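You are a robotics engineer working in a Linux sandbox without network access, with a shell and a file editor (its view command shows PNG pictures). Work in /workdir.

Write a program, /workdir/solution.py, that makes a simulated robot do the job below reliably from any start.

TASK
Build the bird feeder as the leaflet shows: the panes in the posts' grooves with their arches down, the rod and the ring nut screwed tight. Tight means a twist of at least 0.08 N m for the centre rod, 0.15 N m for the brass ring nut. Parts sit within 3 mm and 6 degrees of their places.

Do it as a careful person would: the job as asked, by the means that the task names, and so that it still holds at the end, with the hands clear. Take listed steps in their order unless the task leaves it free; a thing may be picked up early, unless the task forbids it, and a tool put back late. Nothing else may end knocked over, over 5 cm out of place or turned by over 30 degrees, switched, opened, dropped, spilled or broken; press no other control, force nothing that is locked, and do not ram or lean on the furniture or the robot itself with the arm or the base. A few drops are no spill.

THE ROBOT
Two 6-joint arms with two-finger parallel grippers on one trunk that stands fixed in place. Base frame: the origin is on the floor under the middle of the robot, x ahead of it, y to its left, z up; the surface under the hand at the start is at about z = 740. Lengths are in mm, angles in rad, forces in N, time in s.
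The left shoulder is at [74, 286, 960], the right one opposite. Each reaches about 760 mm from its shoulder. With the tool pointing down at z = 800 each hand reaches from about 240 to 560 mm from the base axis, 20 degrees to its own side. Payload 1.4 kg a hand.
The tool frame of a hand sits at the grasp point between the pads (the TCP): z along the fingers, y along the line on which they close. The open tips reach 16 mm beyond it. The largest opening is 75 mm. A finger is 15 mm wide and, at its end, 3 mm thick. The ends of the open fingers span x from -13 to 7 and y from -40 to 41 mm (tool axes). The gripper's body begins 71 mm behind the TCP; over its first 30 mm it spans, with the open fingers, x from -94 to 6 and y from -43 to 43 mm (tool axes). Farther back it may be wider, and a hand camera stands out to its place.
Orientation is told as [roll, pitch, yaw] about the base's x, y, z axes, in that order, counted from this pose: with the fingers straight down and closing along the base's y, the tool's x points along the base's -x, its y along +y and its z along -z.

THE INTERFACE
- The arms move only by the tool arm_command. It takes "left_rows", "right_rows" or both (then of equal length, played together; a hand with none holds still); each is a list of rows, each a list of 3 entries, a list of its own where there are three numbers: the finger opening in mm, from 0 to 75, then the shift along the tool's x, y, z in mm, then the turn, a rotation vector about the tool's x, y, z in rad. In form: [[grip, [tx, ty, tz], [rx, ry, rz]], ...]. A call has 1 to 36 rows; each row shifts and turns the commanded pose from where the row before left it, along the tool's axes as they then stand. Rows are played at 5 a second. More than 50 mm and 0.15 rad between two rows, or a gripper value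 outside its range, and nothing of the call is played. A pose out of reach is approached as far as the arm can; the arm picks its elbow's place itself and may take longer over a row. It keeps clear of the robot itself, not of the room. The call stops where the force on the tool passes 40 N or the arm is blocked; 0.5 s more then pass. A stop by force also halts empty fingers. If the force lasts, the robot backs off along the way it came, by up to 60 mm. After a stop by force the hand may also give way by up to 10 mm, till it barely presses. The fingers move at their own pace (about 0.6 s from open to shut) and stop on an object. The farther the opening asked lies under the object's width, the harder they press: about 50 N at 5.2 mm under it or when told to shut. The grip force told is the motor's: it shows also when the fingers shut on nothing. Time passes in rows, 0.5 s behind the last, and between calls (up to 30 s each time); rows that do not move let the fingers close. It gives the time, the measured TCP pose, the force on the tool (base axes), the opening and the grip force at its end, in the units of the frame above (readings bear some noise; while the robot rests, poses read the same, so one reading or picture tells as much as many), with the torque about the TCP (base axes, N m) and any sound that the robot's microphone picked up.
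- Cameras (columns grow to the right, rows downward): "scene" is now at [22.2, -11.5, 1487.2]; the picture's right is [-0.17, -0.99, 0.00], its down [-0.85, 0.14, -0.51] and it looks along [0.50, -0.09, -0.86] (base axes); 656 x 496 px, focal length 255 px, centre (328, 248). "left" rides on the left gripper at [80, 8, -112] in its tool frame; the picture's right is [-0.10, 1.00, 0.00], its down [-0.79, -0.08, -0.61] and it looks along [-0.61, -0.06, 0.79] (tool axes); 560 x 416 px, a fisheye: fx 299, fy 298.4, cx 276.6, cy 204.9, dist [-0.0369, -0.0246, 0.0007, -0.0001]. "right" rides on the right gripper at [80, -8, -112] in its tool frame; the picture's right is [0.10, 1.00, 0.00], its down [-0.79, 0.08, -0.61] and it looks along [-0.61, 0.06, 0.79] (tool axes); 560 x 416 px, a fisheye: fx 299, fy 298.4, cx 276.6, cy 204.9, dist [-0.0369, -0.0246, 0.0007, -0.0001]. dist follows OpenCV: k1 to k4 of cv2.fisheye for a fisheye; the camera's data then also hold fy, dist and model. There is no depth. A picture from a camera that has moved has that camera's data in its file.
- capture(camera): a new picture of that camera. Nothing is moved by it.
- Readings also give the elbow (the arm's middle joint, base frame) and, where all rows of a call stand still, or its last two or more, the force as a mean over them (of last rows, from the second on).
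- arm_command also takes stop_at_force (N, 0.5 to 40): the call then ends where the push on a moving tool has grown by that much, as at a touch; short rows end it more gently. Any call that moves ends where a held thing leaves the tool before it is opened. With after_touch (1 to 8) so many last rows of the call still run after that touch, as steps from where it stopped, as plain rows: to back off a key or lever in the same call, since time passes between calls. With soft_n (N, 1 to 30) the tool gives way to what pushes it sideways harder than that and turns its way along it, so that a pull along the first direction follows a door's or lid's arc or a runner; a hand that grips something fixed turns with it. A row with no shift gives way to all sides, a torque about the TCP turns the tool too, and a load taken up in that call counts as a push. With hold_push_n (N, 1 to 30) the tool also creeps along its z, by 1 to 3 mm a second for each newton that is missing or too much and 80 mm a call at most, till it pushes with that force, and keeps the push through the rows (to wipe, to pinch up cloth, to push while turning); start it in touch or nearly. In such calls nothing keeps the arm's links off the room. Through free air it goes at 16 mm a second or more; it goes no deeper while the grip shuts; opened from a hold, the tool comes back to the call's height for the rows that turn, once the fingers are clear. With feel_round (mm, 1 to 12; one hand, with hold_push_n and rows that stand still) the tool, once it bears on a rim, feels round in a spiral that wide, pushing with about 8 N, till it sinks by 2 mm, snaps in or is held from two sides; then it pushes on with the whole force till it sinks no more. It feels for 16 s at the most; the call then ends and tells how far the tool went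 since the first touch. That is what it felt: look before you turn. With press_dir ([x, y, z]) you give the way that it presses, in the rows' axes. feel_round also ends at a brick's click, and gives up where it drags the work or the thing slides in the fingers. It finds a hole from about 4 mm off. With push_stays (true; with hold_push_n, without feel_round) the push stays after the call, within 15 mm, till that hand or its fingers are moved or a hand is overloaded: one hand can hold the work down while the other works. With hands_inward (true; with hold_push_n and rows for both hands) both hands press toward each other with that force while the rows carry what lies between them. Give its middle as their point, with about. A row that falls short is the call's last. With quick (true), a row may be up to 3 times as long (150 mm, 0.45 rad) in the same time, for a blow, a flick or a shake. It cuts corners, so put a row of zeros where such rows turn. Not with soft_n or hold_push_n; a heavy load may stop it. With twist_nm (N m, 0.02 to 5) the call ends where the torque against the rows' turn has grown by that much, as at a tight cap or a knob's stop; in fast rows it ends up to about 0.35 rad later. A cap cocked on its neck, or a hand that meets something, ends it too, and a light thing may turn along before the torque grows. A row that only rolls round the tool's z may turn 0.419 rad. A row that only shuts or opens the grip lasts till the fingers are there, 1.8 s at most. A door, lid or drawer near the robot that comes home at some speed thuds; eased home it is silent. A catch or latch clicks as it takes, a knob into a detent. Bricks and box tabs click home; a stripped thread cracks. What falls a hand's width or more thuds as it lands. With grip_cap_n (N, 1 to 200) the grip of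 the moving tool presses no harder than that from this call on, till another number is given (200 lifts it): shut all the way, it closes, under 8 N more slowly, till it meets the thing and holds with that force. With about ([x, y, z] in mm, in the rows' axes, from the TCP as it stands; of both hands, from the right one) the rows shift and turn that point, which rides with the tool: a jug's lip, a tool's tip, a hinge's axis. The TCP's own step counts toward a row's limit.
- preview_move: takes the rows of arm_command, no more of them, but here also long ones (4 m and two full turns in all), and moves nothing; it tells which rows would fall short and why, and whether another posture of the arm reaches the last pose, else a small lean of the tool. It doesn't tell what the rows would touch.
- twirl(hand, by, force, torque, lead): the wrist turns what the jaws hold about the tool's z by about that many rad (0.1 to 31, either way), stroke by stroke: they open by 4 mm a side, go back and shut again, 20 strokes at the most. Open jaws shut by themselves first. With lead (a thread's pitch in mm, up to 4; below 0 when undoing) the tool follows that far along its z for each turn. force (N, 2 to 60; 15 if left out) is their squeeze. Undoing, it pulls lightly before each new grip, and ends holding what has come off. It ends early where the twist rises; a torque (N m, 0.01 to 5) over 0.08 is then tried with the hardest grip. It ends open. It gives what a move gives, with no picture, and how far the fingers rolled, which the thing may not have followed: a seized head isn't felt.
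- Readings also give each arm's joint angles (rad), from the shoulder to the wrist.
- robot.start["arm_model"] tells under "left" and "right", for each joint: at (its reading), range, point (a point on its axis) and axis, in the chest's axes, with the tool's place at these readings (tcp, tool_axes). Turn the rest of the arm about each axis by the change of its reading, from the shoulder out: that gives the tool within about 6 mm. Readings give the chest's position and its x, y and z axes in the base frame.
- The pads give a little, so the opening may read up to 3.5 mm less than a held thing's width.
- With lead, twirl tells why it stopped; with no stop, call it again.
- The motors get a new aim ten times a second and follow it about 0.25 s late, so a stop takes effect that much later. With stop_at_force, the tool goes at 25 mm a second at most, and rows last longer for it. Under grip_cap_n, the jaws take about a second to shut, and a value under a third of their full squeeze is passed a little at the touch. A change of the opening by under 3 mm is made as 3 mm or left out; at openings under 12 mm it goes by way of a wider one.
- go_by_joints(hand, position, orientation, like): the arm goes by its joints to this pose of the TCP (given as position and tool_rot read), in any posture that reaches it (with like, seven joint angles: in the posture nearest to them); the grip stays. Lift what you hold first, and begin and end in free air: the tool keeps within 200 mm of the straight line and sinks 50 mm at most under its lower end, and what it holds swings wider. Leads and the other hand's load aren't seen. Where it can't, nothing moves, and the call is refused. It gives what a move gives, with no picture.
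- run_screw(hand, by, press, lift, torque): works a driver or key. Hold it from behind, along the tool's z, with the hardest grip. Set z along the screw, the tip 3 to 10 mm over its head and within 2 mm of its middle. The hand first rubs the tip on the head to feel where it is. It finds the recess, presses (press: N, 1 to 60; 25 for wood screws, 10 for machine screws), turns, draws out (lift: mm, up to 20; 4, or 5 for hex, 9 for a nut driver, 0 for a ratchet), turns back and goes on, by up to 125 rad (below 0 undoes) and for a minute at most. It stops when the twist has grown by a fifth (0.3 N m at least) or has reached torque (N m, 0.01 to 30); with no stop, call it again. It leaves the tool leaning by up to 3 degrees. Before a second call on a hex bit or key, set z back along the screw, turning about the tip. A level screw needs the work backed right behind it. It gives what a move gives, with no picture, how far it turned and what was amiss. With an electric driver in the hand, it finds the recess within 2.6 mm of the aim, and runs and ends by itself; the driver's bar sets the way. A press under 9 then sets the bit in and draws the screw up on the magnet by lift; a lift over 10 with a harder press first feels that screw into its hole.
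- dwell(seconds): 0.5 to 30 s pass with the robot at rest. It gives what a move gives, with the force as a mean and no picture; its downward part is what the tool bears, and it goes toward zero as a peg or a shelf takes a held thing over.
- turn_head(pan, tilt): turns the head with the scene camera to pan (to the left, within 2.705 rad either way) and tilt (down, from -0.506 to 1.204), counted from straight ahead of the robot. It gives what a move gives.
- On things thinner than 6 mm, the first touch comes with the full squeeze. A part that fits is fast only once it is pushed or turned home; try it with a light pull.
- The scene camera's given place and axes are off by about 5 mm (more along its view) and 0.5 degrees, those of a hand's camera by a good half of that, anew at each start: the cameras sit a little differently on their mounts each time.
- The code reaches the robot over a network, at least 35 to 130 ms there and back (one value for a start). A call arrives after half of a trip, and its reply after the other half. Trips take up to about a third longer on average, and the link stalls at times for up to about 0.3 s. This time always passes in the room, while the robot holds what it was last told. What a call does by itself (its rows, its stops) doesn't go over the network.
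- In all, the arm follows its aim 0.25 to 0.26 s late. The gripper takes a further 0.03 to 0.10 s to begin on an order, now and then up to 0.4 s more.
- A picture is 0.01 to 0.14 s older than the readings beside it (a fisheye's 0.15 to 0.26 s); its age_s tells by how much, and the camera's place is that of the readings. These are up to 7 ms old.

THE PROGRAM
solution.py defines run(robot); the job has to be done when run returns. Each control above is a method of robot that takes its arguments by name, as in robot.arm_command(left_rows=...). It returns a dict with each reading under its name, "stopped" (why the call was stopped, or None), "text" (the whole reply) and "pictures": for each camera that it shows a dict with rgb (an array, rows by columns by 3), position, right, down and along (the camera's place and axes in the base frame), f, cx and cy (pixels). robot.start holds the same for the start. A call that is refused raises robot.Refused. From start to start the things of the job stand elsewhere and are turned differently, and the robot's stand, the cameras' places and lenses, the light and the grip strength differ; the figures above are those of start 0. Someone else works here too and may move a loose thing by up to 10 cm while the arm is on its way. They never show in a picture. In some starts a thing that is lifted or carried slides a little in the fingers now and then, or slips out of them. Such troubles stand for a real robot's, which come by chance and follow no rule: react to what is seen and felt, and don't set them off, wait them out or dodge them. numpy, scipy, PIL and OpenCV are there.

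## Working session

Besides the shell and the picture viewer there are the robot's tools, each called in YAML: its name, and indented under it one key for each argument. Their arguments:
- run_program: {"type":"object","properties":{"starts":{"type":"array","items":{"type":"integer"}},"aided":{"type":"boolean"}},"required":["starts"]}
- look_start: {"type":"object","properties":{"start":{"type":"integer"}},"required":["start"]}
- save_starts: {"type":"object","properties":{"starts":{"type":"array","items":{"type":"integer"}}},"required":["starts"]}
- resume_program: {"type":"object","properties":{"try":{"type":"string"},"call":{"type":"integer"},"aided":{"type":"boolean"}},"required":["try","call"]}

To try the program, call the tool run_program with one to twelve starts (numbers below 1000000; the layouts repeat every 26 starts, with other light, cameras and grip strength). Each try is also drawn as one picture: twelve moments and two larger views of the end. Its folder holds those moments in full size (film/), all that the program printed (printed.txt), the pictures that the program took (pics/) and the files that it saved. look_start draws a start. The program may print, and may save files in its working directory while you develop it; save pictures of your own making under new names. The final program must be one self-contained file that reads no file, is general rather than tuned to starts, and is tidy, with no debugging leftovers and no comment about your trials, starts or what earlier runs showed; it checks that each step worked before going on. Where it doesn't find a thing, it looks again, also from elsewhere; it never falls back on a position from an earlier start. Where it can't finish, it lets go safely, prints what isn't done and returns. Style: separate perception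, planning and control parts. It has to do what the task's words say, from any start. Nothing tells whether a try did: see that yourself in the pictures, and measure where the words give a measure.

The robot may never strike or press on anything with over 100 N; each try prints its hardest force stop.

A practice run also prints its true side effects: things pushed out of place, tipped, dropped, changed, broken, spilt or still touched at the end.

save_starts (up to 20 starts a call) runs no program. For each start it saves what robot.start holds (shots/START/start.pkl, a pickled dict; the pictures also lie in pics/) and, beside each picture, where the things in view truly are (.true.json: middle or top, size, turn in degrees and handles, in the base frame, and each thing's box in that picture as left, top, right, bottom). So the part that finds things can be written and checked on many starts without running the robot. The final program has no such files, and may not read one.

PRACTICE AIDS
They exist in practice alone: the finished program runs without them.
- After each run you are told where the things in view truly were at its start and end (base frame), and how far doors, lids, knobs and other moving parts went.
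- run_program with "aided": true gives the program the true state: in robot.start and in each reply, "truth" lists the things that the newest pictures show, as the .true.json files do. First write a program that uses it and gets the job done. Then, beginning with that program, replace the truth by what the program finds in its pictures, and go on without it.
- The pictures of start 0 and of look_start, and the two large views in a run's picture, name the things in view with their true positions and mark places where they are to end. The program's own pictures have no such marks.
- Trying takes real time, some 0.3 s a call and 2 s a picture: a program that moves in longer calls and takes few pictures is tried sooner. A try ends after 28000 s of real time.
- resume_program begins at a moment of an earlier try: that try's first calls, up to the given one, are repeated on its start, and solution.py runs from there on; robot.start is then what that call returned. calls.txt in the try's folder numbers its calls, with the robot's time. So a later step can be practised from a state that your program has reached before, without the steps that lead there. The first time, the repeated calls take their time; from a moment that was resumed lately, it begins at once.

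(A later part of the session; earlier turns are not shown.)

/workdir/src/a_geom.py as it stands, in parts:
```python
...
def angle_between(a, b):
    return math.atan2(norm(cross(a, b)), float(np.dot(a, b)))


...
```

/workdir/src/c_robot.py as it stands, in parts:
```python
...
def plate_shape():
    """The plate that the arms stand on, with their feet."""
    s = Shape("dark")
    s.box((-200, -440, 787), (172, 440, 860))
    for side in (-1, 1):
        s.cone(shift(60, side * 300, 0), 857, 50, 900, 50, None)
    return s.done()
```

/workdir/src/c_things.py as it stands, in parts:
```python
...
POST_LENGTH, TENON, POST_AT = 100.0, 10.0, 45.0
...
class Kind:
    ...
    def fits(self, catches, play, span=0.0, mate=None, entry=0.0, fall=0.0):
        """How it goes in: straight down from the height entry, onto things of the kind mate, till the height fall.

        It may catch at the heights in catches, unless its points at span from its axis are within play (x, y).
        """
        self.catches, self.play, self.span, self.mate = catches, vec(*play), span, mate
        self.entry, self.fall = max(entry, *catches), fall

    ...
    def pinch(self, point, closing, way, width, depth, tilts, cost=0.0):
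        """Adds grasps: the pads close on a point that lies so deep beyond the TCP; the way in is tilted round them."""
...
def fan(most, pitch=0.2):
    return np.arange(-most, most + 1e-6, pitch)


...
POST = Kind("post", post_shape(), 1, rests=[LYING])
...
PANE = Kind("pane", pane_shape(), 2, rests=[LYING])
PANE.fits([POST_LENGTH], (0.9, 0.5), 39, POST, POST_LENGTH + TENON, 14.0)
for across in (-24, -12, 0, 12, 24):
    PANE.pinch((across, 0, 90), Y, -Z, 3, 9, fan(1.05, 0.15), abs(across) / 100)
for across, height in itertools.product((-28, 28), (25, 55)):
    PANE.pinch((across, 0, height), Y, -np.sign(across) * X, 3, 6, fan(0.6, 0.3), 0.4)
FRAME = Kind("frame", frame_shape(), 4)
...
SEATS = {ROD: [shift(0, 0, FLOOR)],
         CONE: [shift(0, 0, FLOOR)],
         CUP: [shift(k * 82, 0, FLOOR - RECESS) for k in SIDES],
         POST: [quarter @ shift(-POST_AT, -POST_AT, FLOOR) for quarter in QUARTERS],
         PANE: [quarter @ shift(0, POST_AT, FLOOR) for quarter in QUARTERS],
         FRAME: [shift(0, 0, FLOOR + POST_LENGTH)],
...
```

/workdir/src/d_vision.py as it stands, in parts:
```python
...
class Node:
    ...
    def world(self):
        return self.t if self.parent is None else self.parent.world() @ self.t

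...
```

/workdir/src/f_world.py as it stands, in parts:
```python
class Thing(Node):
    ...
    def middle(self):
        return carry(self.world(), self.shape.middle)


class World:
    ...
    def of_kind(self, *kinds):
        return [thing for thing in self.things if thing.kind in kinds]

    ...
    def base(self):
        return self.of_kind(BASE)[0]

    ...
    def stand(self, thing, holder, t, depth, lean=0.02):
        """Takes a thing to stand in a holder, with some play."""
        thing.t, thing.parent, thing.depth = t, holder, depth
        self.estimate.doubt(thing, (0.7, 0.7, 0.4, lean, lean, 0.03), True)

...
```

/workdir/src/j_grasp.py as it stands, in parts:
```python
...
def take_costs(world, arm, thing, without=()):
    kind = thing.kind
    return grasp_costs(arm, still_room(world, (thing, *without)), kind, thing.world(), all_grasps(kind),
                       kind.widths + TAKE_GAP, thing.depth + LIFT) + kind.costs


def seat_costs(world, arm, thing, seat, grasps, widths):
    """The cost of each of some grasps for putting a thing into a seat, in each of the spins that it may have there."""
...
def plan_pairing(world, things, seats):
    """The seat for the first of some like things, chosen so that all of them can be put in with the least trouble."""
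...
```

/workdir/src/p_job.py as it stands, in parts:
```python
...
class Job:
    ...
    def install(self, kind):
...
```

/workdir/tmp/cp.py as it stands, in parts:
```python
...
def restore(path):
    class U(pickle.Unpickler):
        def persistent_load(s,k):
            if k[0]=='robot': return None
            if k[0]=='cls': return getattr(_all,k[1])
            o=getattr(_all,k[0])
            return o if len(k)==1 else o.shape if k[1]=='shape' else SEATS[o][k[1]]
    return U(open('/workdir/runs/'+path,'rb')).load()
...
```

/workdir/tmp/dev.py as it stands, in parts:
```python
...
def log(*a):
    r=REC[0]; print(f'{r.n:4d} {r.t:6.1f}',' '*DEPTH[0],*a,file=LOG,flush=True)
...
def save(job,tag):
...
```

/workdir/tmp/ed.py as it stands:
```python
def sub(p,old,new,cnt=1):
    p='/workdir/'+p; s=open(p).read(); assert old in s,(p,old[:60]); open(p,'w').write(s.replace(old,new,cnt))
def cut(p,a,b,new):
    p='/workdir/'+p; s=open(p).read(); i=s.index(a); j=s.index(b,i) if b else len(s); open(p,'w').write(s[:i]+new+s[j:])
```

```bash
cd /workdir; cat src/i_route.py src/k_site.py; cat tmp/cp.py
```

```text
# ======================================================================================================================
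# Planning: clearance, routes and places to look from
# ======================================================================================================================

class Trouble(Exception):
    """Something did not go as planned; the step has to be thought out anew."""


class Room:
    """The obstacles as they stand at one moment, over the table."""

    FAR = 25.0

    def __init__(self, nodes):
        self.nodes = nodes
        self.backs = inv_all(np.array([node.world() for node in nodes]))
        self.lows = np.array([node.shape.low for node in nodes])[:, None]
        self.highs = np.array([node.shape.high for node in nodes])[:, None]

    def gaps(self, shape, poses):
        """How far a shape keeps from the obstacles at each of some poses, up to FAR."""
        middles = poses[:, :3, :3] @ shape.middle + poses[:, :3, 3]
        local = middles @ self.backs[:, :3, :3].transpose(0, 2, 1) + self.backs[:, None, :3, 3]
        near = np.linalg.norm(local - np.clip(local, self.lows, self.highs), axis=-1) < shape.radius + self.FAR
        least, beads = np.full(len(poses), self.FAR), shape.beads
        for m in np.flatnonzero(near.any(1)):
            rows = np.flatnonzero(near[m] & (least > -3))
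            t = self.backs[m] @ poses[rows]
            points = beads[:, :3] @ t[:, :3, :3].transpose(0, 2, 1) + t[:, None, :3, 3]
            reach = self.FAR + beads[:, 3].max()
            row, bead = np.nonzero(((points > self.lows[m] - reach) & (points < self.highs[m] + reach)).all(-1))
            if len(row):
                np.minimum.at(least, rows[row], self.nodes[m].shape.distance(points[row, bead]) - beads[bead, 3])
        return least

    def gaps_over_table(self, shape, poses):
        heights = (poses[:, 2, :3] @ shape.corners.T).min(1) + poses[:, 2, 3] - TABLE
        return np.minimum(heights - 1, self.gaps(shape, poses))

    def clearance(self, arm, postures, gap, load=None):
        """How far an arm keeps from everything in each posture; load is a held shape and its pose in the tool."""
        frames = arm.frames(postures)
        tool = frames[6]
        hand = hand_parts(arm, tool, gap) + ([(load[0], tool @ load[1])] if load else [])
        limbs = [(arm.joints[i].shape, frames[i]) for i in (1, 2, 3)]
        least = np.min([self.gaps_over_table(shape, poses) for shape, poses in hand + limbs], 0)
        upper_arm, back = Room([Node(pose(), None, arm.joints[1].shape)]), inv_all(frames[1])
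        return np.min([least] + [upper_arm.gaps(shape, back @ poses) for shape, poses in hand], 0)


def hand_parts(arm, tools, gap):
    """The shapes of a hand and their poses, for an array of tool poses and one opening or one for each."""
    parts = [(arm.tool.shape, tools), (arm.case.shape, tools)]
    for finger, side in zip(arm.fingers, (1, -1)):
        poses = tools.copy()
        poses[:, :3, 3] += side * np.reshape(gap, (-1, 1)) / 2 * tools[:, :3, 1]
        parts.append((finger.shape, poses))
    return parts


def room_for(world, arm, without=()):
    """What an arm has to keep clear of."""
    nodes = world.solids() + world.zones
    return Room([n for n in nodes if not n.hangs_on(arm.links[0]) and not any(n is other for other in without)])


def load_of(arm):
    return arm.held and (arm.held.shape, arm.held.t)


def travel(a, b):
    """A measure, in mm, of the way between postures."""
    return np.linalg.norm((a - b) * (380, 380, 380, 300, 300, 280), axis=-1)


def moved_by(t, shifts):
    """A pose, or an array of poses, shifted in the room's axes."""
    shifts = np.asarray(shifts, float)
    moved = np.array(np.broadcast_to(t, np.broadcast_shapes(t.shape[:-2], shifts.shape[:-1]) + (4, 4)))
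    moved[..., :3, 3] += shifts
    return moved


def folded(arm, heading):
    """A posture with the hand drawn in, high up and pointing down."""
    return vec(-arm.side * heading, 0.0, 1.55, 1.35, PI / 2, 0.0)


def via_postures(arm, ends, rng):
    """Postures that may lead round obstacles between two others."""
    postures = []
    for q in ends:
        t = arm.forward(q)
        inward = unit((arm.foot - t[:3, 3]) * (1, 1, 0))
        ways = [Z, Z + 0.8 * inward, -t[:3, 2], inward + 0.3 * Z]
        poses = moved_by(t, [way * length for way in ways for length in (35, 90, 170)])
        raised, room = arm.inverse(poses, 2)
        postures += list(raised[room > 0.02]) + [folded(arm, -arm.side * q[0])]
        postures += [q - vec(0, back, 0, 0, 0, 0) for back in (0.2, 0.45)]
    blend = ends[0] + rng.uniform(-0.1, 1.1, (24, 1)) * (ends[1] - ends[0])
    postures += list(blend + rng.normal((0, -0.35, 0, 0, 0, 0), (0.2, 0.2, 0.3, 0.3, 0.25, 0.4), (24, 6)))
    postures = np.array(postures)
    return postures[arm.room(postures) > 0.02]


def plan_route(room, arm, start, goal, gap, load):
    """A dense, clear path of postures from one to another, and the clearance along it."""
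    ends = np.array([start, goal])
    at_ends = room.clearance(arm, ends, gap, load)

    def leg(a, b, margin):
        postures = np.linspace(a, b, int(travel(a, b) / 14) + 2)
        clear = room.clearance(arm, postures, gap, load)
        needed = np.minimum(margin, (at_ends - 1.5 + 0.008 * margin * travel(postures[:, None], ends)).min(1))
        return (postures, clear) if (clear >= needed).all() else None

    direct = leg(start, goal, 18)
    if direct:
        return [direct]
    for seed, margin in enumerate((18, 10, 4, 2)):
        vias = via_postures(arm, ends, np.random.default_rng(seed))
        nodes = np.vstack([ends, vias[room.clearance(arm, vias, gap, load) > margin / 2]])
        costs, legs = travel(nodes[:, None], nodes) + 100, {}
        while len(legs) < 70:
            total, before = dijkstra(costs, indices=1, return_predecessors=True)
            if total[0] > 1e5:
                break
            chain = [0]
            while chain[-1] != 1:
                chain.append(before[chain[-1]])
            for a, b in zip(chain, chain[1:]):
                if (a, b) not in legs:
                    legs[a, b] = leg(nodes[a], nodes[b], margin)
                if legs[a, b] is None:
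                    costs[a, b] = costs[b, a] = 1e6
                    break
            else:
                return [legs[pair] for pair in zip(chain, chain[1:])]
    raise Trouble("no clear way for the %s arm" % arm.name)


def paced(arm, postures, top):
    """The postures, a row apart, that run along a dense path from rest to rest, at up to top mm a row."""
    tools = arm.forward(postures, nominal=True)
    turns = np.linalg.norm(np.diff(tools[:, :3, :3], axis=0), axis=(1, 2)) / math.sqrt(2)
    way = np.r_[0, np.cumsum(np.maximum(np.linalg.norm(np.diff(tools[:, :3, 3], axis=0), axis=1), 330 * turns) + 1e-6)]
    s = np.linspace(0, way[-1], 200)
    top = np.interp(s, way, np.broadcast_to(top, way.shape))
    speed = np.sqrt((top[None] ** 2 + 30 * np.abs(s[:, None] - s)).min(1))
    speed = np.minimum(speed, np.sqrt(30 * np.minimum(s, way[-1] - s) + 25))
    time = np.r_[0, np.cumsum(np.diff(s) * 2 / (speed[1:] + speed[:-1]))]
    at = np.interp(np.linspace(0, time[-1], math.ceil(time[-1]) + 1)[1:], time, s)
    return np.stack([np.interp(at, way, column) for column in postures.T], 1)


def straight(arm, a, b):
    """The dense path of postures that takes the tool straight from pose a to pose b."""
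    way = offset(a, b)
    count = int(max(norm(way[:3]) / 8, norm(way[3:]) / 0.04)) + 2
    postures, room = arm.inverse([a @ step(way * share) for share in np.linspace(0, 1, count)])
    if room[1:].min() < -0.01:
        raise Trouble("out of the %s arm's reach" % arm.name)
    return postures


def first_clear(order, check, batch=24, most=400):
    """The first of some candidates, given by their indices, that passes a check made in batches; or None."""
    for begin in range(0, min(len(order), most), batch):
        chosen = order[begin:begin + batch]
        passed = check(chosen)
        if passed.any():
            return chosen[passed.argmax()]
    return None


def plan_look(world, arm, point, distance, rng, wish=None, ignoring=(), also=()):
    """A posture from which the hand's camera sees a point, ignoring some things that may hide it.

    wish gives the cost of postures and lines of sight; also lists further nodes to keep clear of.
    """
    count = 1000
    heading = math.atan2(*(point - arm.foot)[1::-1])
    yaws, leans, rolls = rng.uniform((-1.7, -0.35, -0.7), (1.7, 1.0, 0.7), (count, 3)).T
    turns = Rotation.from_euler("ZYX", np.c_[heading + yaws, -leans, rolls]).as_matrix() @ TOOL_DOWN
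    sight = turns @ arm.camera.t[:3, :3] @ unit(vec(0, -0.3, 1))
    distances = distance * (1 + rng.uniform(0, 1, (count, 1)) ** 2)
    eyes = point - sight * distances
    tools = np.tile(pose(), (count, 1, 1))
    tools[:, :3, :3], tools[:, :3, 3] = turns, eyes - turns @ arm.camera.t[:3, 3]
    postures, room = arm.inverse(tools, 2)
    cost = distances[:, 0] / distance + (wish(postures, sight) if wish else travel(postures, arm.q) / 800 + sight[:, 2])
    space = room_for(world, arm)
    blinds = [node for node in space.nodes if node.name != "zone" and not any(node is other for other in ignoring)]
    space = Room(space.nodes + list(also))

    def check(chosen):
        clear = space.clearance(arm, postures[chosen], 75, load_of(arm)) > 20
        for node in blinds:
            back = inv(node.world())
            near = carry(back, point + (eyes[chosen] - point) * 0.1)
            if in_front(node.shape, carry(back, point), carry(back, eyes[chosen])):
                clear &= [not node.shape.hides(a, b[None])[0] for a, b in zip(near, carry(back, eyes[chosen]))]
        return clear

    order = np.flatnonzero(room > 0.08)
    best = first_clear(order[np.argsort(cost[order])], check)
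    if best is None:
        raise Trouble("no place to look from for the %s arm" % arm.name)
    return postures[best]


# ======================================================================================================================
# Planning: the place to build at
# ======================================================================================================================

SITE_X = 320.0


def fixed_room(world):
    holders = world.of_kind(PERCH_BLOCK, *STOCK)
    return Room([thing for thing in world.things if any(map(thing.hangs_on, holders))] + world.zones + [world.plate])


def plan_site(world):
    """Where both arms reach all of the feeder: square to the robot, and as near to its middle as the holders allow."""
    yaw = round(yaw_of(world.base.t) / (PI / 2)) * PI / 2
    sites = np.array([flat(SITE_X, y, TABLE, yaw) for y in range(0, 250, 5)])
    return sites[np.argmax(fixed_room(world).gaps(BASE.shape, sites) > 11)]


def sliding(a, b):
    """The poses that the base goes through from a to b."""
    way = offset(a, b)
    return np.array([between(a, b, share) for share in np.linspace(0, 1, int(norm(way[:3]) / 10 + abs(way[5]) * 15) + 2)])


def plan_slide(world, site):
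    """The poses that the base goes through to a site, past the holders."""
    start, room, ways = world.base.t, fixed_room(world), []
    least = min(8, room.gaps(BASE.shape, start[None])[0] - 2)
    for share, aside, turned in itertools.product((0.0, 0.3, 0.6), (0, 15, 35, 60), (0.3, 1.0)):
        yaw = yaw_of(start) + turned * wrap(yaw_of(site) - yaw_of(start))
        x, y = between(start, site, share)[:2, 3]
        via = flat(x, max(y, site[1, 3]) + aside if aside else y, TABLE, yaw)
        ways.append(np.vstack([sliding(start, via), sliding(via, site)[1:]]))
    for way in [sliding(start, site)] + sorted(ways, key=len):
        if room.gaps(BASE.shape, way).min() > least:
            return way
    raise Trouble("no way for the base past the holders")


def swept_room(way):
    """The space that the base needs on its way and at its end."""
    around = zone_shape((-145, -115, 0), (145, 115, RIM))
    return Room([Node(t, None, BASE.shape) for t in way[::3]] + [Node(way[-1], None, around)])


def in_the_way(world, way):
    room, fixed = swept_room(way), fixed_room(world).nodes
    loose = [thing for thing in world.things if not thing.hangs_on(world.base) and thing not in fixed]
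    return [thing for thing in loose if room.gaps(thing.shape, thing.world()[None])[0] < 12]


def plan_drag(world, way):
    """The hold on the base's rim that takes it farthest along a way, and through how many of its poses."""
    room, best = still_room(world, [world.base]), []
    grasps = all_grasps(BASE).reshape(-1, 4, 4)
    widths, along = np.tile(BASE.widths, 2), unit(way[-1, :3, 3] - way[0, :3, 3])
    lever = np.abs(cross((way[0] @ grasps)[:, :3, 3] - way[0, :3, 3], along)[:, 2])
    for arm in world.arms:
        costs = np.array([grasp_costs(arm, room, BASE, t, grasps, widths + TAKE_GAP, 0) for t in way[::2]])
        costs = np.maximum.accumulate(costs, 0)
        total = costs + np.tile(BASE.costs, 2) + lever / 60 + 6 * np.linspace(1, 0, len(costs))[:, None]
        if len(costs) > 1:
            total[0] = np.inf
        reached, i = cheapest(total)
        count = len(way) if reached == len(costs) - 1 else 2 * reached + 1
        best.append((total[reached, i], Hold(arm, grasps[i], widths[i]), count))
    if not np.isfinite(min(best, key=first)[0]):
        raise Trouble("no hold on the base")
    return min(best, key=first)[1:]
from lib import *
import lib,_all
def restore(path):
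    class U(pickle.Unpickler):
        def persistent_load(s,k):
            if k[0]=='robot': return None
            if k[0]=='cls': return getattr(_all,k[1])
            o=getattr(_all,k[0])
            return o if len(k)==1 else o.shape if k[1]=='shape' else SEATS[o][k[1]]
    return U(open('/workdir/runs/'+path,'rb')).load()
def views(run,cp,first,pick):
    """yield (call, world, view) for chosen calls with the checkpoint's estimate; first = call number of log entry 0"""
    W=restore(f'{run}/cp{cp:04d}.pkl').world
    for i,(n,kw,r,tag) in enumerate(load(run)):
        if 'left_position' in r: W.read(r)
        if n=='capture' and i+first in pick: yield i+first,W,W.view(kw['camera'],r['pictures'][kw['camera']])
def zoom(view,things,W,point,half=60,scale=5,marks=True):
    c=view.project(point); x0,y0=np.clip(np.rint(c-half).astype(int),0,view.size-2*half)
    im=cv2.resize(view.rgb[y0:y0+2*half,x0:x0+2*half,::-1].astype(np.uint8),None,fx=scale,fy=scale,interpolation=cv2.INTER_CUBIC)
    for t in things:
        for u in Trace(view,t,W.blinds()).pixels: cv2.circle(im,tuple(np.rint(((u-(x0,y0)+.5)*scale-.5)*16).astype(int)),16,(0,255,0),-1,cv2.LINE_AA,4)
    return np.ascontiguousarray(im[::-1,::-1])
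```

```bash
cd /workdir; cat runs/018_start0/printed.txt | tail -3; cat tmp/lib.py tmp/rec.py build.py; cat tmp/s2.py
```

```text
calls 698 sim 1284 wait 784 cpu 29
import glob,pickle,sys,time
_src=''.join(open(f).read() for f in sorted(glob.glob('/workdir/src/[a-z]_*.py')))
open('/workdir/tmp/_all.py','w').write(_src)
from _all import *
np.set_printoptions(precision=3,suppress=True,linewidth=200)
def campose(P): 
    M=np.stack([P['right'],P['down'],P['along']],1); u,_,vt=np.linalg.svd(M); return pose(P['position'],u@vt)
def draw(view,traces,scale=2,crop=None,flip=True):
    im=cv2.resize(view.rgb.astype(np.uint8)[:,:,::-1],None,fx=scale,fy=scale,interpolation=cv2.INTER_CUBIC)
    for tr in traces:
        if not len(tr.points): continue
        now=view.project(carry(tr.thing.world(),tr.points)); ok=(np.abs(tr.misfit())<1)&(tr.strength>0)
        for u,o in zip(now,ok): cv2.circle(im,tuple(np.rint(((u+.5)*scale-.5)*16).astype(int)),14,(0,255,0) if o else (0,0,255),-1,cv2.LINE_AA,4)
    if flip: im=im[::-1,::-1]
    if crop: im=im[int(crop[1]*scale):int(crop[3]*scale),int(crop[0]*scale):int(crop[2]*scale)]
    return np.ascontiguousarray(im)
def grid(ims,cols,out):
    ims=list(ims)
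    while len(ims)%cols: ims.append(np.zeros_like(ims[0]))
    cv2.imwrite(out,np.vstack([np.hstack(ims[i:i+cols]) for i in range(0,len(ims),cols)]))
def load(path):
    out=[]
    with open(path if path.endswith('pkl') else f'/workdir/runs/{path}/log.pkl','rb') as f:
        while True:
            try: x=pickle.load(f)
            except EOFError: break
            for p in x[2].get('pictures',{}).values(): p['rgb']=cv2.imdecode(p['rgb'],1)
            out.append(x)
    return out
# ---- development recorder
import pickle,time,os,zlib
np.set_printoptions(precision=2,suppress=True,linewidth=200)
class Recorder:
    def __init__(s,robot):
        s.r=robot; s.start=robot.start; s.Refused=robot.Refused; s.f=open('log.pkl','wb'); s.n=0; s.tag=''; s.t=0; s.wait=0
        s.put(('start',{},robot.start,''))
    def put(s,x):
        r=dict(x[2]); r['pictures']={k:{**p,'rgb':cv2.imencode('.png',p['rgb'])[1]} for k,p in r.get('pictures',{}).items()}
        pickle.dump((x[0],x[1],r,x[3]),s.f); s.f.flush()
    def __getattr__(s,name):
        def call(**kw):
            t=time.time(); r=getattr(s.r,name)(**kw); s.wait+=time.time()-t; s.n+=1; s.t=r.get('time',s.t); s.put((name,kw,r,s.tag)); return r
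        return call
import glob,sys
src=''.join(open(f).read() for f in sorted(glob.glob('/workdir/src/[a-z]_*.py')))
for f in sys.argv[1:]: src+='\n\n'+open(f).read()
compile(src,'solution.py','exec')
open('/workdir/solution.py','w').write(src)
from lib import *
rng=np.random.default_rng(0)
for s in (0,1,8):
    L=load(f'008_start{s}'); W=World(L[0][2])
    for n,kw,r,tag in L[1:]:
        if 'left_position' in r: W.read(r)
        if n=='capture' and tag=='scene':
            v=W.view('scene',r['pictures']['scene']); survey(W,v,vec(500,0,740),1000,2.5); break
    t0=time.time(); site=plan_site(W); way=plan_slide(W,site); print(s,'site',site[:3,3],round(yaw_of(site),2),len(way),[t.name for t in in_the_way(W,way)],round(time.time()-t0,1))
    for t in in_the_way(W,way): t.t=moved_by(t.t,(0,0,0)); 
    rem=in_the_way(W,way)
    for t in rem: W.things.remove(t)
    t0=time.time(); h,n=plan_drag(W,way); print(' drag',h.arm.name,h.grasp[:3,3],n,round(time.time()-t0,1))
    W.base.t=site
    for kind,seats in SEATS.items():
        seats=list(seats)
        things=sorted(W.of_kind(kind),key=lambda t:t.middle()[0])
        while things:
            t0=time.time(); seat=plan_pairing(W,things,seats) if len(seats)>1 else seats[0]; t1=time.time(); th=things.pop(0)
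            h=plan_take(W,th,[seat],rng); t2=time.time(); txt='NO TAKE'
            if h:
                old=th.t,th.parent; th.t,th.parent=inv(h.grasp),h.arm.tool; h.arm.held=th; h.arm.gap=h.width
                c=plan_seating(W,h.arm,[seat])[0]; txt=f'{h.arm.name} tilt {angle_between((old[1].world() if old[1] else pose())[:3,:3]@old[0][:3,:3]@h.grasp[:3,2],-Z):.2f} seat cost {c:.1f}'
                if not np.isfinite(c):
                    o=plan_hand_over(W,th,h,seating_options(W,W.other(h.arm),th,[seat]),rng); txt+=f' over {o[0]:.1f} at {h.arm.forward(o[1])[:3,3].round()}' if o else ' NO OVER'
                h.arm.held=None
            print(f'  {kind.name} seat {seat[:2,3].round()} {txt}  t {t1-t0:.1f} {t2-t1:.1f} {time.time()-t2:.1f}')
            th.t,th.parent=seat,W.base; seats=[x for x in seats if x is not seat]
```

```bash
cd /workdir; cat src/g_find.py; cat src/d_vision.py
```

```text
# ======================================================================================================================
# Perception: finding things by colour and silhouette
# ======================================================================================================================

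# For each colour: the range of hue (degrees), of saturation, and of brightness against the table's.
COLOURS = {"red": (-47, -10, 0.27, 9, -9, 9), "copper": (-52, -20, 0.35, 9, -9, 9), "wood": (-71, -47, 0.22, 9, -9, 9),
           "yellow": (-100, -70, 0.5, 9, -9, 9), "brass": (-105, -66, 0.25, 9, -9, 9),
           "green": (-178, -120, 0.17, 9, -9, 0.1), "glass": (-195, -110, 0.12, 9, 0.08, 9),
           "blue": (-240, -205, 0.36, 9, -9, 0), "table": (-245, -195, 0.13, 0.33, -0.8, 0.3),
           "steel": (-270, 90, 0, 0.11, -0.6, 9), "paper": (-270, 90, 0, 0.14, 0.15, 9)}


class Ground:
    """A view laid out on the table's plane, in square cells: which of them are in sight, and their colours."""

    def __init__(self, view, low, high, cell, robot):
        self.low, self.cell, self.eye = np.asarray(low, float), cell, view.eye()
        x, y = np.meshgrid(np.arange(low[0], high[0], cell), np.arange(low[1], high[1], cell))
        self.points = np.stack([x, y, np.full_like(x, TABLE)], -1)
        pixels = view.project(self.points)
        self.seen = view.inside(pixels, 2)
        coarse = self.points[::3, ::3]
        hidden = np.zeros(coarse.shape[:2], np.uint8)
        for node in robot:
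            back = inv(node.world())
            swell = 15.0 if node.name == "arm" else 0.5 + 0.012 * norm(carry(back, self.eye))
            eye, points = carry(back, self.eye), carry(back, coarse.reshape(-1, 3))
            if in_front(node.shape, eye, points):
                hidden |= node.shape.hides(eye, points, swell).reshape(hidden.shape)
        hidden = cv2.dilate(np.kron(hidden, np.ones((3, 3), np.uint8)), np.ones((3, 3), np.uint8))
        self.seen &= hidden[:x.shape[0], :x.shape[1]] == 0
        r, g, b = np.moveaxis(np.log(view.sample(pixels) + 8), -1, 0)
        tones, usual = np.stack([r - g, b - g, g], -1), vec(-0.17, 0.13, 5.0)
        table = self.seen & (np.abs(tones - usual) < (0.13, 0.11, 0.4)).all(-1)
        if table.sum() > 0.1 * self.seen.sum() + 50:
            tones += usual - np.median(tones[table], 0)
        self.hue = (np.degrees(np.arctan2(tones[..., 1], tones[..., 0])) + 270) % 360 - 270
        self.saturation, self.light = np.hypot(tones[..., 0], tones[..., 1]), tones[..., 2] - usual[2]

    def mask(self, colour):
        mask = self.seen.copy()
        for values, (low, high) in zip((self.hue, self.saturation, self.light), np.reshape(COLOURS[colour], (3, 2))):
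            mask &= (values >= low) & (values <= high)
        return mask.astype(np.uint8)

    def _outlines(self, shape, t):
        """The convex outlines, in cells, that a shape's solids cover."""
        outlines = []
        for _, corners, _ in shape.solids:
            sight = carry(t, corners) - self.eye
            cast = self.eye[:2] + sight[:, :2] * (TABLE - self.eye[2]) / np.minimum(sight[:, 2:], -20)
            outlines.append(cv2.convexHull(((cast - self.low) / self.cell).astype(np.float32))[:, 0])
        return outlines

    @staticmethod
    def _paint(outlines, origin, size):
        image = np.zeros(size[::-1], np.uint8)
        for outline in outlines:
            cv2.fillConvexPoly(image, np.rint(8 * (outline - origin)).astype(np.int32), 1, cv2.LINE_8, 3)
        return image

    def cover(self, node, margin=3.0):
        """Takes the cells out of sight that a known thing covers; on wood, what has a vivid colour still shows."""
        covered = self._paint(self._outlines(node.shape, node.world()), 0, self.seen.shape[::-1])
        covered = cv2.dilate(covered, disc(margin / self.cell)) > 0
        if node.shape.colour == "wood":
            covered &= (self.mask("green") | self.mask("blue")) == 0
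        self.seen &= ~covered

    def match(self, mask, shape, t, reach):
        """The best overlap of a shape's silhouette with a mask, within reach of pose t: (score, pose)."""
        outlines = self._outlines(shape, t)
        ring = max(2, round(5 / self.cell))
        origin = np.floor(np.vstack(outlines).min(0)).astype(int) - ring
        size = np.ceil(np.vstack(outlines).max(0)).astype(int) + ring + 1 - origin
        if size.max() > 400:
            return 0.0, t
        inner = self._paint(outlines, origin, tuple(size))
        border = cv2.dilate(inner, disc(ring)) - inner
        reach = np.ceil(np.divide(reach, self.cell)).astype(int) * np.ones(2, int)
        move = np.c_[np.eye(2), reach - origin]
        colour, seen = (cv2.warpAffine(image, move, tuple(size + 2 * reach), flags=cv2.INTER_NEAREST)
                        for image in (mask, self.seen.view(np.uint8)))
        hit, spill, shown = (cv2.matchTemplate(image, kernel, cv2.TM_CCORR)
                             for image, kernel in ((colour, inner), (colour, border), (seen, inner)))
        score = hit / (0.6 * shown + 0.4 * inner.sum() + spill)
        row, column = np.unravel_index(score.argmax(), score.shape)
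        return float(score.max()), shift(*(vec(column, row) - reach) * self.cell, 0) @ t

    def locate(self, shape, rests):
        """The poses at which a shape best explains the patches of its colour: [(score, pose)], the best first.

        Each rest is a pose of the shape over the table's origin, and the turn after which it looks the same.
        """
        mask = self.mask(shape.colour)
        count, labels, boxes, _ = cv2.connectedComponentsWithStats(cv2.dilate(mask, disc(6 / self.cell)))
        least = 0.15 * ConvexHull(carry(rests[0][0], shape.solids[0][1])[:, :2]).volume / self.cell ** 2
        found = []
        for label in np.flatnonzero(np.bincount(labels[mask > 0], minlength=count) > max(least, 6)):
            middle = np.r_[self.low + (boxes[label, :2] + boxes[label, 2:4] / 2) * self.cell, TABLE]
            reach = boxes[label, 2:4] * self.cell / 2
            for rest, period in rests:
                height = carry(rest, shape.middle)[2]
                spot = middle + (self.eye - middle) * height / (self.eye[2] - TABLE) - carry(rest, shape.middle)
                pivot = spot + carry(rest, shape.middle)
                yaws = np.arange(0, period, 0.2) if period else [0]
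                score, t = max((self.match(mask, shape, spun(pose(spot) @ rest, pivot, yaw), reach) for yaw in yaws),
                               key=first)
                for yaws in ((-0.07, 0, 0.07), (-0.025, 0, 0.025)):
                    score, t = max((self.match(mask, shape, spun(t, carry(t, shape.middle), yaw), 12)
                                    for yaw in (yaws if period else [0])), key=first)
                found.append((score * (1 if rest is rests[0][0] else 0.85), t))
        return sorted(found, key=first, reverse=True)

    def table_sides(self):
        """Between which values of y the table lies."""
        band = (self.points[0, :, 0] > 200) & (self.points[0, :, 0] < 650)
        share = self.mask("table")[:, band].sum(1) / (self.seen[:, band].sum(1) + 10)
        on = np.flatnonzero(cv2.blur(share[:, None], (1, 5))[:, 0] > 0.3)
        return self.points[on[[0, -1]], 0, 1] if len(on) else self.points[[0, -1], 0, 1]

    def leaflet(self, sides):
        """The ends of the lower edge of the sheet that stands on the table, if there is one."""
        x, y = self.points[..., 0], self.points[..., 1]
        paper = self.mask("paper") & (x > 450) & (x < 900) & (y > sides[0] + 20) & (y < sides[1] - 20)
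        paper = cv2.morphologyEx(paper, cv2.MORPH_CLOSE, disc(10 / self.cell))
        paper = cv2.morphologyEx(paper, cv2.MORPH_OPEN, disc(10 / self.cell))
        _, labels, boxes, _ = cv2.connectedComponentsWithStats(paper)
        if len(boxes) < 2 or boxes[1:, 4].max() * self.cell ** 2 < 8000:
            return None
        sheet = self.points[labels == 1 + boxes[1:, 4].argmax()]
        foot = sheet[sheet[:, 0] < sheet[:, 0].min() + 60]
        return foot[:, 0].min(), foot[:, 1].min(), foot[:, 1].max()


def disc(radius):
    return cv2.getStructuringElement(cv2.MORPH_ELLIPSE, (2 * round(radius) + 1,) * 2)


def first(pair):
    return pair[0]


def mark_bounds(world, ground):
    """Notes the table's sides, and as zones to keep out of: the neighbouring tables and the leaflet."""
    world.sides = ground.table_sides()
    boxes = [((300, world.sides[0] - 30, TABLE), (1200, -1500, 950)), ((300, world.sides[1] + 30, TABLE), (1200, 1500, 950))]
    leaflet = ground.leaflet(world.sides)
    if leaflet:
        boxes.append(((leaflet[0] - 5, leaflet[1] - 10, TABLE), (leaflet[0] + 200, leaflet[2] + 10, 1060)))
    world.zones = [Node(pose(), None, zone_shape(*box), "zone") for box in boxes]


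def unexplained(world, view, middle, reach, cell, sought=None):
    """The part of the table round a point that a view shows, without what is known to be there."""
    low, high = np.maximum(middle[:2] - reach, (150, -900)), np.minimum(middle[:2] + reach, (900, 1000))
    ground = Ground(view, low, high, cell, [node for node in world.blinds() if node not in world.things])
    if world.sides is None:
        mark_bounds(world, ground)
    x, y = ground.points[..., 0], ground.points[..., 1]
    ground.seen &= (y > world.sides[0] - 40) & (y < world.sides[1] + 10)
    for zone in world.zones[2:]:
        ground.seen &= (x < zone.shape.low[0] + 5) | (y < zone.shape.low[1])
    for thing in world.things:
        if sought is None or not thing.hangs_on(sought):
            ground.cover(thing, 6)
    return ground


def candidates(world, ground, kind):
    """Where a thing of some kind may be, by its silhouette: [(score, pose, holder or None)], the best first."""
    if kind in (POST_RACK, PANE_RACK):
        part, _, places = STOCK[kind]
        found = [(score, t, None) for score, t in ground.locate(joined_shape(part.shape, places), [(pose(), PI)])]
    else:
        found = [(score, t, None) for score, t in ground.locate(kind.shape, kind.rests)]
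    if kind is PERCH:
        for block, slot in itertools.product(world.of_kind(PERCH_BLOCK), PERCH_SLOTS):
            found.append((ground.match(ground.mask("green"), kind.shape, block.world() @ slot, 8)[0] + 0.1, slot, block))
    return sorted((each for each in found if each[0] > 0.3), key=first, reverse=True)


def put(world, thing, t, holder, spread):
    """Takes a thing to be at a candidate's place."""
    if holder:
        world.stand(thing, holder, t, PIN)
    else:
        world.lay(thing, t, spread, 0.01 + 0.4 * spread / max(thing.shape.radius, 20))


WANTED = {POST_RACK: 1, PANE_RACK: 1, BASE: 1, PERCH_BLOCK: 1, FRAME: 1, ROD_BLOCK: 1, ROOF: 1, CONE: 1, PERCH: 4,
          CUP: 2, WASHER: 1, NUT: 1, ROD: 1, POST: 4, PANE: 4}


def missing(world):
    return [kind for kind, count in WANTED.items() if len(world.of_kind(kind)) < count]


def survey(world, view, middle, reach, cell):
    """Adds the missing things that a view shows round a point."""
    ground = unexplained(world, view, middle, reach, cell)
    for kind in missing(world):
        while kind in missing(world):
            found = candidates(world, ground, kind)
            if not found:
                break
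            _, t, holder = found[0]
            if kind in STOCK:
                t = flat(*t[:3, 3], wrap(yaw_of(t), 2 * PI / kind.folds))
            added = [Thing(kind, t)]
            put(world, added[0], t, holder, 4 * cell)
            if kind in STOCK:
                part, depth, places = STOCK[kind]
                for place in places:
                    added.append(Thing(part, place))
                    world.stand(added[-1], added[0], place, depth)
            world.things += added
            if kind.shape.radius > 70:
                world.measure(view, added[0])
            for thing in added:
                ground.cover(thing, 8)


def rediscover(world, view, thing):
    """Looks for a thing round where it was thought to be; tells whether it was found, and takes in where."""
    was, trials = thing.middle(), []
    ground = unexplained(world, view, was, 130 + thing.shape.radius, 1.5 + thing.shape.radius / 150, thing)
    kept = thing.t, thing.parent, thing.depth
    for score, t, holder in candidates(world, ground, thing.kind)[:4]:
        put(world, thing, t, holder, 3.0)
        share = world.try_fit(view, thing).share
        if share > 0.45:
            trials.append((score + share - norm(thing.middle() - was) / 500, t, holder))
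    if trials:
        put(world, thing, *max(trials, key=first)[1:], 3.0)
        return world.measure(view, thing, 0.45)
    thing.t, thing.parent, thing.depth = kept
    return False


# ======================================================================================================================
# Perception: pictures, edges and the fitting of poses
# ======================================================================================================================

class Node:
    """A pose that hangs on a parent's; with a shape it is a thing that can be seen and hit."""

    def __init__(self, t, parent=None, shape=None, name=""):
        self.t, self.parent, self.shape, self.name = t, parent, shape, name

    def world(self):
        return self.t if self.parent is None else self.parent.world() @ self.t

    def hangs_on(self, other):
        return self is other or (self.parent is not None and self.parent.hangs_on(other))


def relative(node, reference):
    """A node's pose in the frame of another, or of the room."""
    return node.world() if reference is None else inv(reference.world()) @ node.world()


def camera_pose(picture):
    u, _, vt = np.linalg.svd(np.stack([picture["right"], picture["down"], picture["along"]], 1))
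    return pose(picture["position"], u @ vt)


class View:
    """One picture and the camera's node (x right, y down, z along)."""

    def __init__(self, picture, node):
        self.node = node
        self.rgb = picture["rgb"].astype(np.float32)
        self.focal = vec(picture["f"], picture.get("fy", picture["f"]))
        self.centre = vec(picture["cx"], picture["cy"])
        self.dist = np.array(picture["dist"], float) if picture.get("model") == "fisheye" else None
        self.size = np.array(self.rgb.shape[1::-1])

    def _stretch(self, angle):
        a2, k = angle * angle, self.dist
        return 1 + a2 * (k[0] + a2 * (k[1] + a2 * (k[2] + a2 * k[3])))

    def pixels(self, c):
        """Where points, given in the camera's axes, show."""
        if self.dist is None:
            return c[..., :2] / np.maximum(c[..., 2:], 1e-3) * self.focal + self.centre
        r = np.hypot(c[..., :1], c[..., 1:2]) + 1e-9
        angle = np.minimum(np.arctan2(r, c[..., 2:]), 1.4)
        return c[..., :2] * (angle * self._stretch(angle) / r) * self.focal + self.centre

    def project(self, points):
        return self.pixels(carry(inv(self.node.world()), points))

    def rays(self, pixels):
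        xy = (np.asarray(pixels, float) - self.centre) / self.focal
        depth = np.ones_like(xy[..., :1])
        if self.dist is not None:
            r = np.linalg.norm(xy, axis=-1, keepdims=True) + 1e-9
            angle = r
            for _ in range(10):
                angle = r / self._stretch(angle)
            xy, depth = xy * np.sin(angle) / r, np.cos(angle)
        return unit(np.concatenate([xy, depth], -1)) @ self.node.world()[:3, :3].T

    def eye(self):
        return self.node.world()[:3, 3]

    def on_level(self, pixels, z):
        rays, eye = self.rays(pixels), self.eye()
        return eye + rays * (z - eye[2]) / np.minimum(rays[..., 2:], -1e-3)

    def inside(self, pixels, margin=4):
        within = ((pixels > margin) & (pixels < self.size - 1 - margin)).all(-1)
        if self.dist is not None:
            within &= np.linalg.norm((pixels - self.centre) / self.focal, axis=-1) < 0.9
        return within

    def sample(self, pixels):
        return cv2.remap(self.rgb, pixels.astype(np.float32), None, cv2.INTER_LINEAR, borderMode=cv2.BORDER_REPLICATE)


def likeness(rgb, colour):
    """A value that is higher on a thing of this colour than on what may lie behind it."""
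    r, g, b = np.moveaxis(np.log(rgb + 12.0), -1, 0)
    if colour in ("wood", "copper"):
        return r - b
    if colour == "red":
        return 2 * (r - g)
    if colour == "green":
        return 2 * g - r - b - np.abs(r - b) * 0.5
    if colour == "glass":
        return 2 * (g - r) - 2 * np.maximum(b - g, 0)
    if colour in ("yellow", "brass"):
        return (r + g) / 2 - b
    if colour == "blue":
        return b - r
    return -(r + g + b) / 3


class Trace:
    """The visible edge points of one thing in one view, and the edges that the picture has near them."""

    def __init__(self, view, thing, others):
        self.view, self.thing = view, thing
        t, eye = thing.world(), view.eye()
        points, along, outward, off, kind = thing.shape.outline(carry(inv(t), eye))
        world = carry(t, points)
        pixels = view.project(world)
        tangent = view.project(world + along @ t[:3, :3].T) - pixels
        out = view.project(world + outward @ t[:3, :3].T) - pixels
        normal = unit(tangent[:, ::-1] * (1, -1))
        normal *= np.where((normal * out).sum(1) < 0, -1, 1)[:, None]
        scale = view.focal[0] / np.linalg.norm(world - eye, axis=1)
        keep = view.inside(pixels) & (np.linalg.norm(tangent, axis=1) > 0.25 * scale)
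        lifted = world + unit(eye - world) * 1.2 + off @ t[:3, :3].T
        for other in others:
            back = inv(other.world())
            if keep.any() and in_front(other.shape, carry(back, eye), carry(back, lifted[keep])):
                swell = 0.0 if other is thing else 1.0
                keep[keep] = ~other.shape.hides(carry(back, eye), carry(back, lifted[keep]), swell)
        self.points, self.kind, self.normal, self.pixels = points[keep], kind[keep], normal[keep], pixels[keep]
        self.found, self.strength = self.pixels.copy(), np.zeros(len(self.points))

    def responses(self, reach):
        """How much each place on each point's normal, in half pixels, looks like that point's edge."""
        s = np.arange(-2 * reach - 6, 2 * reach + 7) / 2
        rgb = self.view.sample(self.pixels[:, None] + s[None, :, None] * self.normal[:, None])
        change = rgb[:, 4:-8] - rgb[:, 8:-4]
        contrast = np.sqrt((change ** 2).mean(2))
        like = likeness(rgb, self.thing.shape.colour)
        agrees = np.clip((like[:, 2:-10] - like[:, 10:-2]) / 0.2, 0, 1)
        lit = change[..., 0] if self.thing.shape.colour == "wood" else change.mean(2)
        kind = self.kind[:, None]
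        slope = np.where(kind <= BRINK, np.maximum(lit, 0), contrast)
        return s[6:-6], slope, slope / (slope + 15) * np.where(kind == SKIN, agrees, 1)

    def search(self, reach):
        if not len(self.points):
            return
        s, slope, score = self.responses(reach)
        peak = (slope[:, 1:-1] >= slope[:, :-2]) & (slope[:, 1:-1] > slope[:, 2:]) & (slope[:, 1:-1] > 5)
        score = score[:, 1:-1] * peak
        best = (score * np.exp(-0.7 * (s[1:-1] / reach) ** 2)).argmax(1)
        rows = np.arange(len(best))
        a, b, c = (slope[rows, best + k] for k in range(3))
        at = s[best + 1] + np.clip(0.25 * (a - c) / np.minimum(a - 2 * b + c, -1e-6), -0.25, 0.25)
        self.found = self.pixels + at[:, None] * self.normal
        self.strength = np.where(score[rows, best] > 0.2, score[rows, best], 0)

    def misfit(self):
        now = self.view.project(carry(self.thing.world(), self.points))
        return ((self.found - now) * self.normal).sum(1)

    def share(self, tolerance=1.0):
        """The share of the visible edge points that have an edge at their place."""
        return float(((np.abs(self.misfit()) < tolerance) & (self.strength > 0)).sum()) / max(len(self.points), 1)

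    def gradient(self):
        """The world points and how their misfit falls as they move."""
        world = carry(self.thing.world(), self.points)
        moved = self.view.project(world[:, None] + np.vstack([np.zeros(3), 0.1 * np.eye(3)]))
        return world, ((moved[:, 1:] - moved[:, :1]) * self.normal[:, None]).sum(2) / 0.1


def in_front(shape, eye, points):
    """Whether a shape's bounding ball meets any line of sight."""
    sight = points - eye
    s = np.clip(sight @ (shape.middle - eye) / (sight ** 2).sum(1), 0, 1)
    return bool((np.linalg.norm(eye + s[:, None] * sight - shape.middle, axis=1) < shape.radius + 2).any())


class Belief:
    """What is known of a thing's pose beforehand: its present value, and the covariance in its own axes."""

    def __init__(self, thing, covariance):
        self.mean, self.covariance, self.weight = thing.t.copy(), covariance, np.linalg.inv(covariance)


def adjust(trace, belief, tolerance, rounds):
    """Moves a thing till its edge points lie on the edges found."""
    thing = trace.thing
    for _ in range(rounds if len(trace.points) else 0):
        misfit, (world, gradient), t = trace.misfit(), trace.gradient(), thing.world()
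        weight = trace.strength * np.maximum(1 - (misfit / tolerance) ** 2, 0) ** 2 / max(0.3 * tolerance, 0.5) ** 2
        jacobian = np.c_[gradient @ t[:3, :3], cross(world - t[:3, 3], gradient) @ t[:3, :3]]
        belief.covariance = np.linalg.inv(jacobian.T @ (jacobian * weight[:, None]) + belief.weight)
        pull = jacobian.T @ (weight * misfit) - belief.weight @ offset(belief.mean, thing.t)
        thing.t = thing.t @ step(belief.covariance @ pull)


def fit(view, thing, belief, others, reaches):
    """Fits a thing to a view, searching ever nearer; gives the last trace."""
    for reach in reaches:
        trace = Trace(view, thing, others)
        trace.search(reach)
        adjust(trace, belief, 1.2 * reach, 2)
        adjust(trace, belief, max(0.6 * reach, 1.3), 2)
    return trace


def slide_into_place(view, thing, belief, others, reach, turns):
    """A first, coarse fit: the thing is moved by the slide and turn in the picture that lay it best on edges."""
    trace = Trace(view, thing, others)
    if len(trace.points) < 8:
        return
    swing = (trace.pixels - trace.pixels.mean(0))[:, ::-1] * (-1, 1)
    lever = (swing * trace.normal).sum(1)
    wide = int(1.42 * reach + np.abs(lever).max() * max(turns) + 2)
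    score = cv2.blur(cv2.dilate(trace.responses(wide)[2].astype(np.float32), np.ones((1, 3), np.uint8)), (5, 1))
    slides = np.array(list(itertools.product(np.arange(-reach, reach + 0.1, max(1.0, reach / 14)), repeat=2)))
    rows = np.arange(0, len(lever), len(lever) // 300 + 1)
    totals = [score[rows, np.rint(2 * (slides @ trace.normal[rows].T + angle * lever[rows] + wide)).astype(int)].mean(1)
              for angle in turns] * (1 - 0.1 * (slides ** 2).sum(1) / reach ** 2)
    i, j = np.unravel_index(totals.argmax(), totals.shape)
    trace.found, trace.strength[:] = trace.pixels + slides[j] + turns[i] * swing, 100.0
    adjust(trace, belief, 4.0 * reach + 20, 3)
```

```bash
cd /workdir; cat > tmp/e.py <<'E'
from ed import *
sub('src/c_things.py','''PANE.fits([POST_LENGTH], (0.9, 0.5), 39, POST, POST_LENGTH + TENON, 14.0)
for across in (-24, -12, 0, 12, 24):
    PANE.pinch((across, 0, 90), Y, -Z, 3, 9, fan(1.05, 0.15), abs(across) / 100)
''','''PANE.fits([POST_LENGTH], (0.9, 0.5), 39, POST, POST_LENGTH + TENON, 1.0)
for across in range(-24, 25, 4):
    PANE.pinch((across, 0, 92), Y, -Z, 3, 11, fan(1.05, 0.15), abs(across) / 100)
''')
E
(cd tmp; python3 e.py; cat > t1.py <<'E'
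from cp import *
job=restore('014_start0/cp0433.pkl'); W=job.world
for t in W.of_kind(POST): W.stand(t,W.base,t.seat,10,.008)
W.plate.shape=plate_shape()
th=W.of_kind(PANE)[0]
K=PANE
for seat in SEATS[PANE]:
  for arm in W.arms:
    c=seat_costs(W,arm,th,seat,K.grasps,K.widths).min(0)
    o=np.argsort(c+K.costs)[:5]
    print((W.base.world()@seat)[:2,3].round(),arm.name,np.isfinite(c).sum(),[(K.grasps[i][[0,2],3].round().tolist(),round(K.grasps[i][0,2],2),round(c[i],1)) for i in o if np.isfinite(c[i])])
for th in W.of_kind(PANE):
  for arm in W.arms:
    c=take_costs(W,arm,th); print(th.middle().round(),arm.name,np.isfinite(c).sum(),c.min().round(1))
t0=time.time(); things=sorted(W.of_kind(PANE),key=lambda t:t.middle()[0]); s=plan_pairing(W,things,SEATS[PANE]); print(s[:2,3],time.time()-t0)
E
python3 t1.py)
```

```text
[281.  34.] left 12 [([-9.0, 99.0], np.float64(0.68), np.float64(0.8)), ([-13.0, 99.0], np.float64(0.68), np.float64(0.9)), ([-6.0, 97.0], np.float64(0.78), np.float64(0.9)), ([-17.0, 99.0], np.float64(0.68), np.float64(1.0)), ([-21.0, 102.0], np.float64(0.3), np.float64(1.1))]
[281.  34.] right 14 [([-9.0, 99.0], np.float64(0.68), np.float64(0.6)), ([-2.0, 97.0], np.float64(0.78), np.float64(0.7)), ([-13.0, 99.0], np.float64(0.68), np.float64(0.8)), ([-20.0, 100.0], np.float64(0.56), np.float64(0.8)), ([2.0, 97.0], np.float64(0.78), np.float64(0.8))]
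[325. -11.] left 6 [([-9.0, 99.0], np.float64(0.68), np.float64(0.8)), ([-13.0, 99.0], np.float64(0.68), np.float64(0.8)), ([-17.0, 99.0], np.float64(0.68), np.float64(0.9)), ([-21.0, 102.0], np.float64(0.3), np.float64(1.2)), ([-11.0, 101.0], np.float64(0.43), np.float64(1.3))]
[325. -11.] right 6 [([-9.0, 99.0], np.float64(0.68), np.float64(0.8)), ([-13.0, 99.0], np.float64(0.68), np.float64(0.8)), ([-17.0, 99.0], np.float64(0.68), np.float64(1.0)), ([-21.0, 102.0], np.float64(0.3), np.float64(1.1)), ([-11.0, 101.0], np.float64(0.43), np.float64(1.2))]
[371.  33.] left 14 [([-9.0, 99.0], np.float64(0.68), np.float64(0.6)), ([-2.0, 97.0], np.float64(0.78), np.float64(0.6)), ([-13.0, 99.0], np.float64(0.68), np.float64(0.7)), ([2.0, 97.0], np.float64(0.78), np.float64(0.7)), ([-6.0, 97.0], np.float64(0.78), np.float64(0.8))]
[371.  33.] right 13 [([-9.0, 99.0], np.float64(0.68), np.float64(0.8)), ([-13.0, 99.0], np.float64(0.68), np.float64(0.8)), ([-6.0, 97.0], np.float64(0.78), np.float64(0.8)), ([-2.0, 97.0], np.float64(0.78), np.float64(0.8)), ([5.0, 96.0], np.float64(0.87), np.float64(0.8))]
[326.  79.] left 5 [([-9.0, 99.0], np.float64(0.68), np.float64(0.7)), ([-13.0, 99.0], np.float64(0.68), np.float64(0.8)), ([-20.0, 100.0], np.float64(0.56), np.float64(0.8)), ([-17.0, 99.0], np.float64(0.68), np.float64(1.0)), ([-5.0, 99.0], np.float64(0.68), np.float64(1.1))]
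[326.  79.] right 12 [([-9.0, 99.0], np.float64(0.68), np.float64(0.6)), ([-13.0, 99.0], np.float64(0.68), np.float64(0.7)), ([-20.0, 100.0], np.float64(0.56), np.float64(0.9)), ([-17.0, 99.0], np.float64(0.68), np.float64(1.0)), ([1.0, 103.0], np.float64(-0.3), np.float64(1.3))]
[ 412. -362.  793.] left 0 inf
[ 412. -362.  793.] right 286 0.5
[ 452. -362.  793.] left 0 inf
[ 452. -362.  793.] right 294 0.5
[ 492. -363.  793.] left 0 inf
[ 492. -363.  793.] right 303 0.5
[ 532. -363.  793.] left 0 inf
[ 532. -363.  793.] right 264 0.6
[ 0. 45.] 0.4931294918060303
```

```bash
cd /workdir; cat > tmp/x3.py <<'E'
def script(job,resumed):
    W=job.world
    for t in W.of_kind(POST): W.stand(t,W.base,t.seat,10,.008)
    W.plate.shape=plate_shape()
    for kind in (PANE,PANE,PANE,PANE,FRAME):
        job.install(kind); save(job,kind.name)
        leans=[round(angle_between(t.t[:3,2],Z),3) for t in W.of_kind(POST)]; log('leans',leans)
        if max(leans)>0.1: break
E
python3 build.py tmp/rec.py tmp/dev.py tmp/x3.py; echo "014_start0 433" > tmp/resume.txt
```

```text
(no output)
```

resume_program:
  try: "014_start0"
  call: 433

```text
start 0: the program ran to its end; ended at 1138 s after 179 calls; force stops 0; side effects: feeder frame is still touched; picture: runs/019_start0/film.png
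truly, at the start (base frame, mm): feeder base middle [517.0, 55.0, 759.0], turned -100.0 degrees; seed cone middle [285.0, -484.0, 759.0], turned 143.0 degrees; grooved post middle [416.0, -266.0, 806.0], turned 90.0 degrees; feeder pane middle [414.0, -364.0, 793.0], turned -90.0 degrees; green perch middle [686.0, -289.0, 745.0], turned 102.0 degrees; grooved post middle [462.0, -266.0, 806.0], turned 90.0 degrees; feeder pane middle [454.0, -364.0, 793.0], turned -90.0 degrees; green perch middle [231.0, -294.0, 745.0], turned 18.0 degrees; grooved post middle [508.0, -266.0, 806.0], turned 90.0 degrees; feeder pane middle [494.0, -364.0, 793.0], turned -90.0 degrees; green perch middle [690.0, -180.0, 745.0], turned 140.0 degrees; grooved post middle [554.0, -266.0, 806.0], turned 90.0 degrees; feeder pane middle [534.0, -364.0, 793.0], turned -90.0 degrees; green perch middle [294.0, -57.0, 745.0], turned -169.0 degrees; top frame middle [324.0, 230.0, 746.0], turned 100.0 degrees; blue water cup middle [692.0, 36.0, 757.0], turned -84.0 degrees
truly, at the end (base frame, mm): feeder base middle [326.0, 31.0, 759.0], turned -90.0 degrees; seed cone middle [326.0, 31.0, 784.0], turned 83.0 degrees; grooved post middle [371.0, -14.0, 815.0], turned 90.0 degrees; feeder pane middle [281.0, 32.0, 814.0], turned 90.0 degrees; green perch middle [686.0, -289.0, 745.0], turned 102.0 degrees; grooved post middle [281.0, -13.0, 815.0], turned 0.0 degrees; feeder pane middle [325.0, -13.0, 814.0], turned -1.0 degrees; green perch middle [231.0, -294.0, 745.0], turned 18.0 degrees; grooved post middle [281.0, 77.0, 815.0], turned -90.0 degrees; feeder pane middle [371.0, 31.0, 814.0], turned 91.0 degrees; green perch middle [690.0, -180.0, 745.0], turned 140.0 degrees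; grooved post middle [371.0, 77.0, 815.0], turned 180.0 degrees; feeder pane middle [326.0, 77.0, 814.0], turned 0.0 degrees; green perch middle [441.0, 332.0, 745.0], turned 120.0 degrees; top frame middle [528.0, 79.0, 908.0], turned -160.0 degrees; blue water cup middle [326.0, 114.0, 770.0], turned -159.0 degrees
~~~~~~~^^^^^^^^^^^^^^^^
  File "solution.py", line 2501, in g
    try: r=f(self,*a,**k)
           ~^^^^^^^^^^^^^
  File "solution.py", line 2133, in hand_over
    self.close_on(hold, thing)
    ~~~~~~~~~~~~~^^^^^^^^^^^^^
  File "solution.py", line 2501, in g
    try: r=f(self,*a,**k)
           ~^^^^^^^^^^^^^
  File "solution.py", line 2102, in close_on
    raise Trouble("the %s wasn't seen in front of the fingers" % thing.name)
<run_path>.Trouble: the frame wasn't seen in front of the fingers

calls 612 sim 1138 wait 558 cpu 24
```

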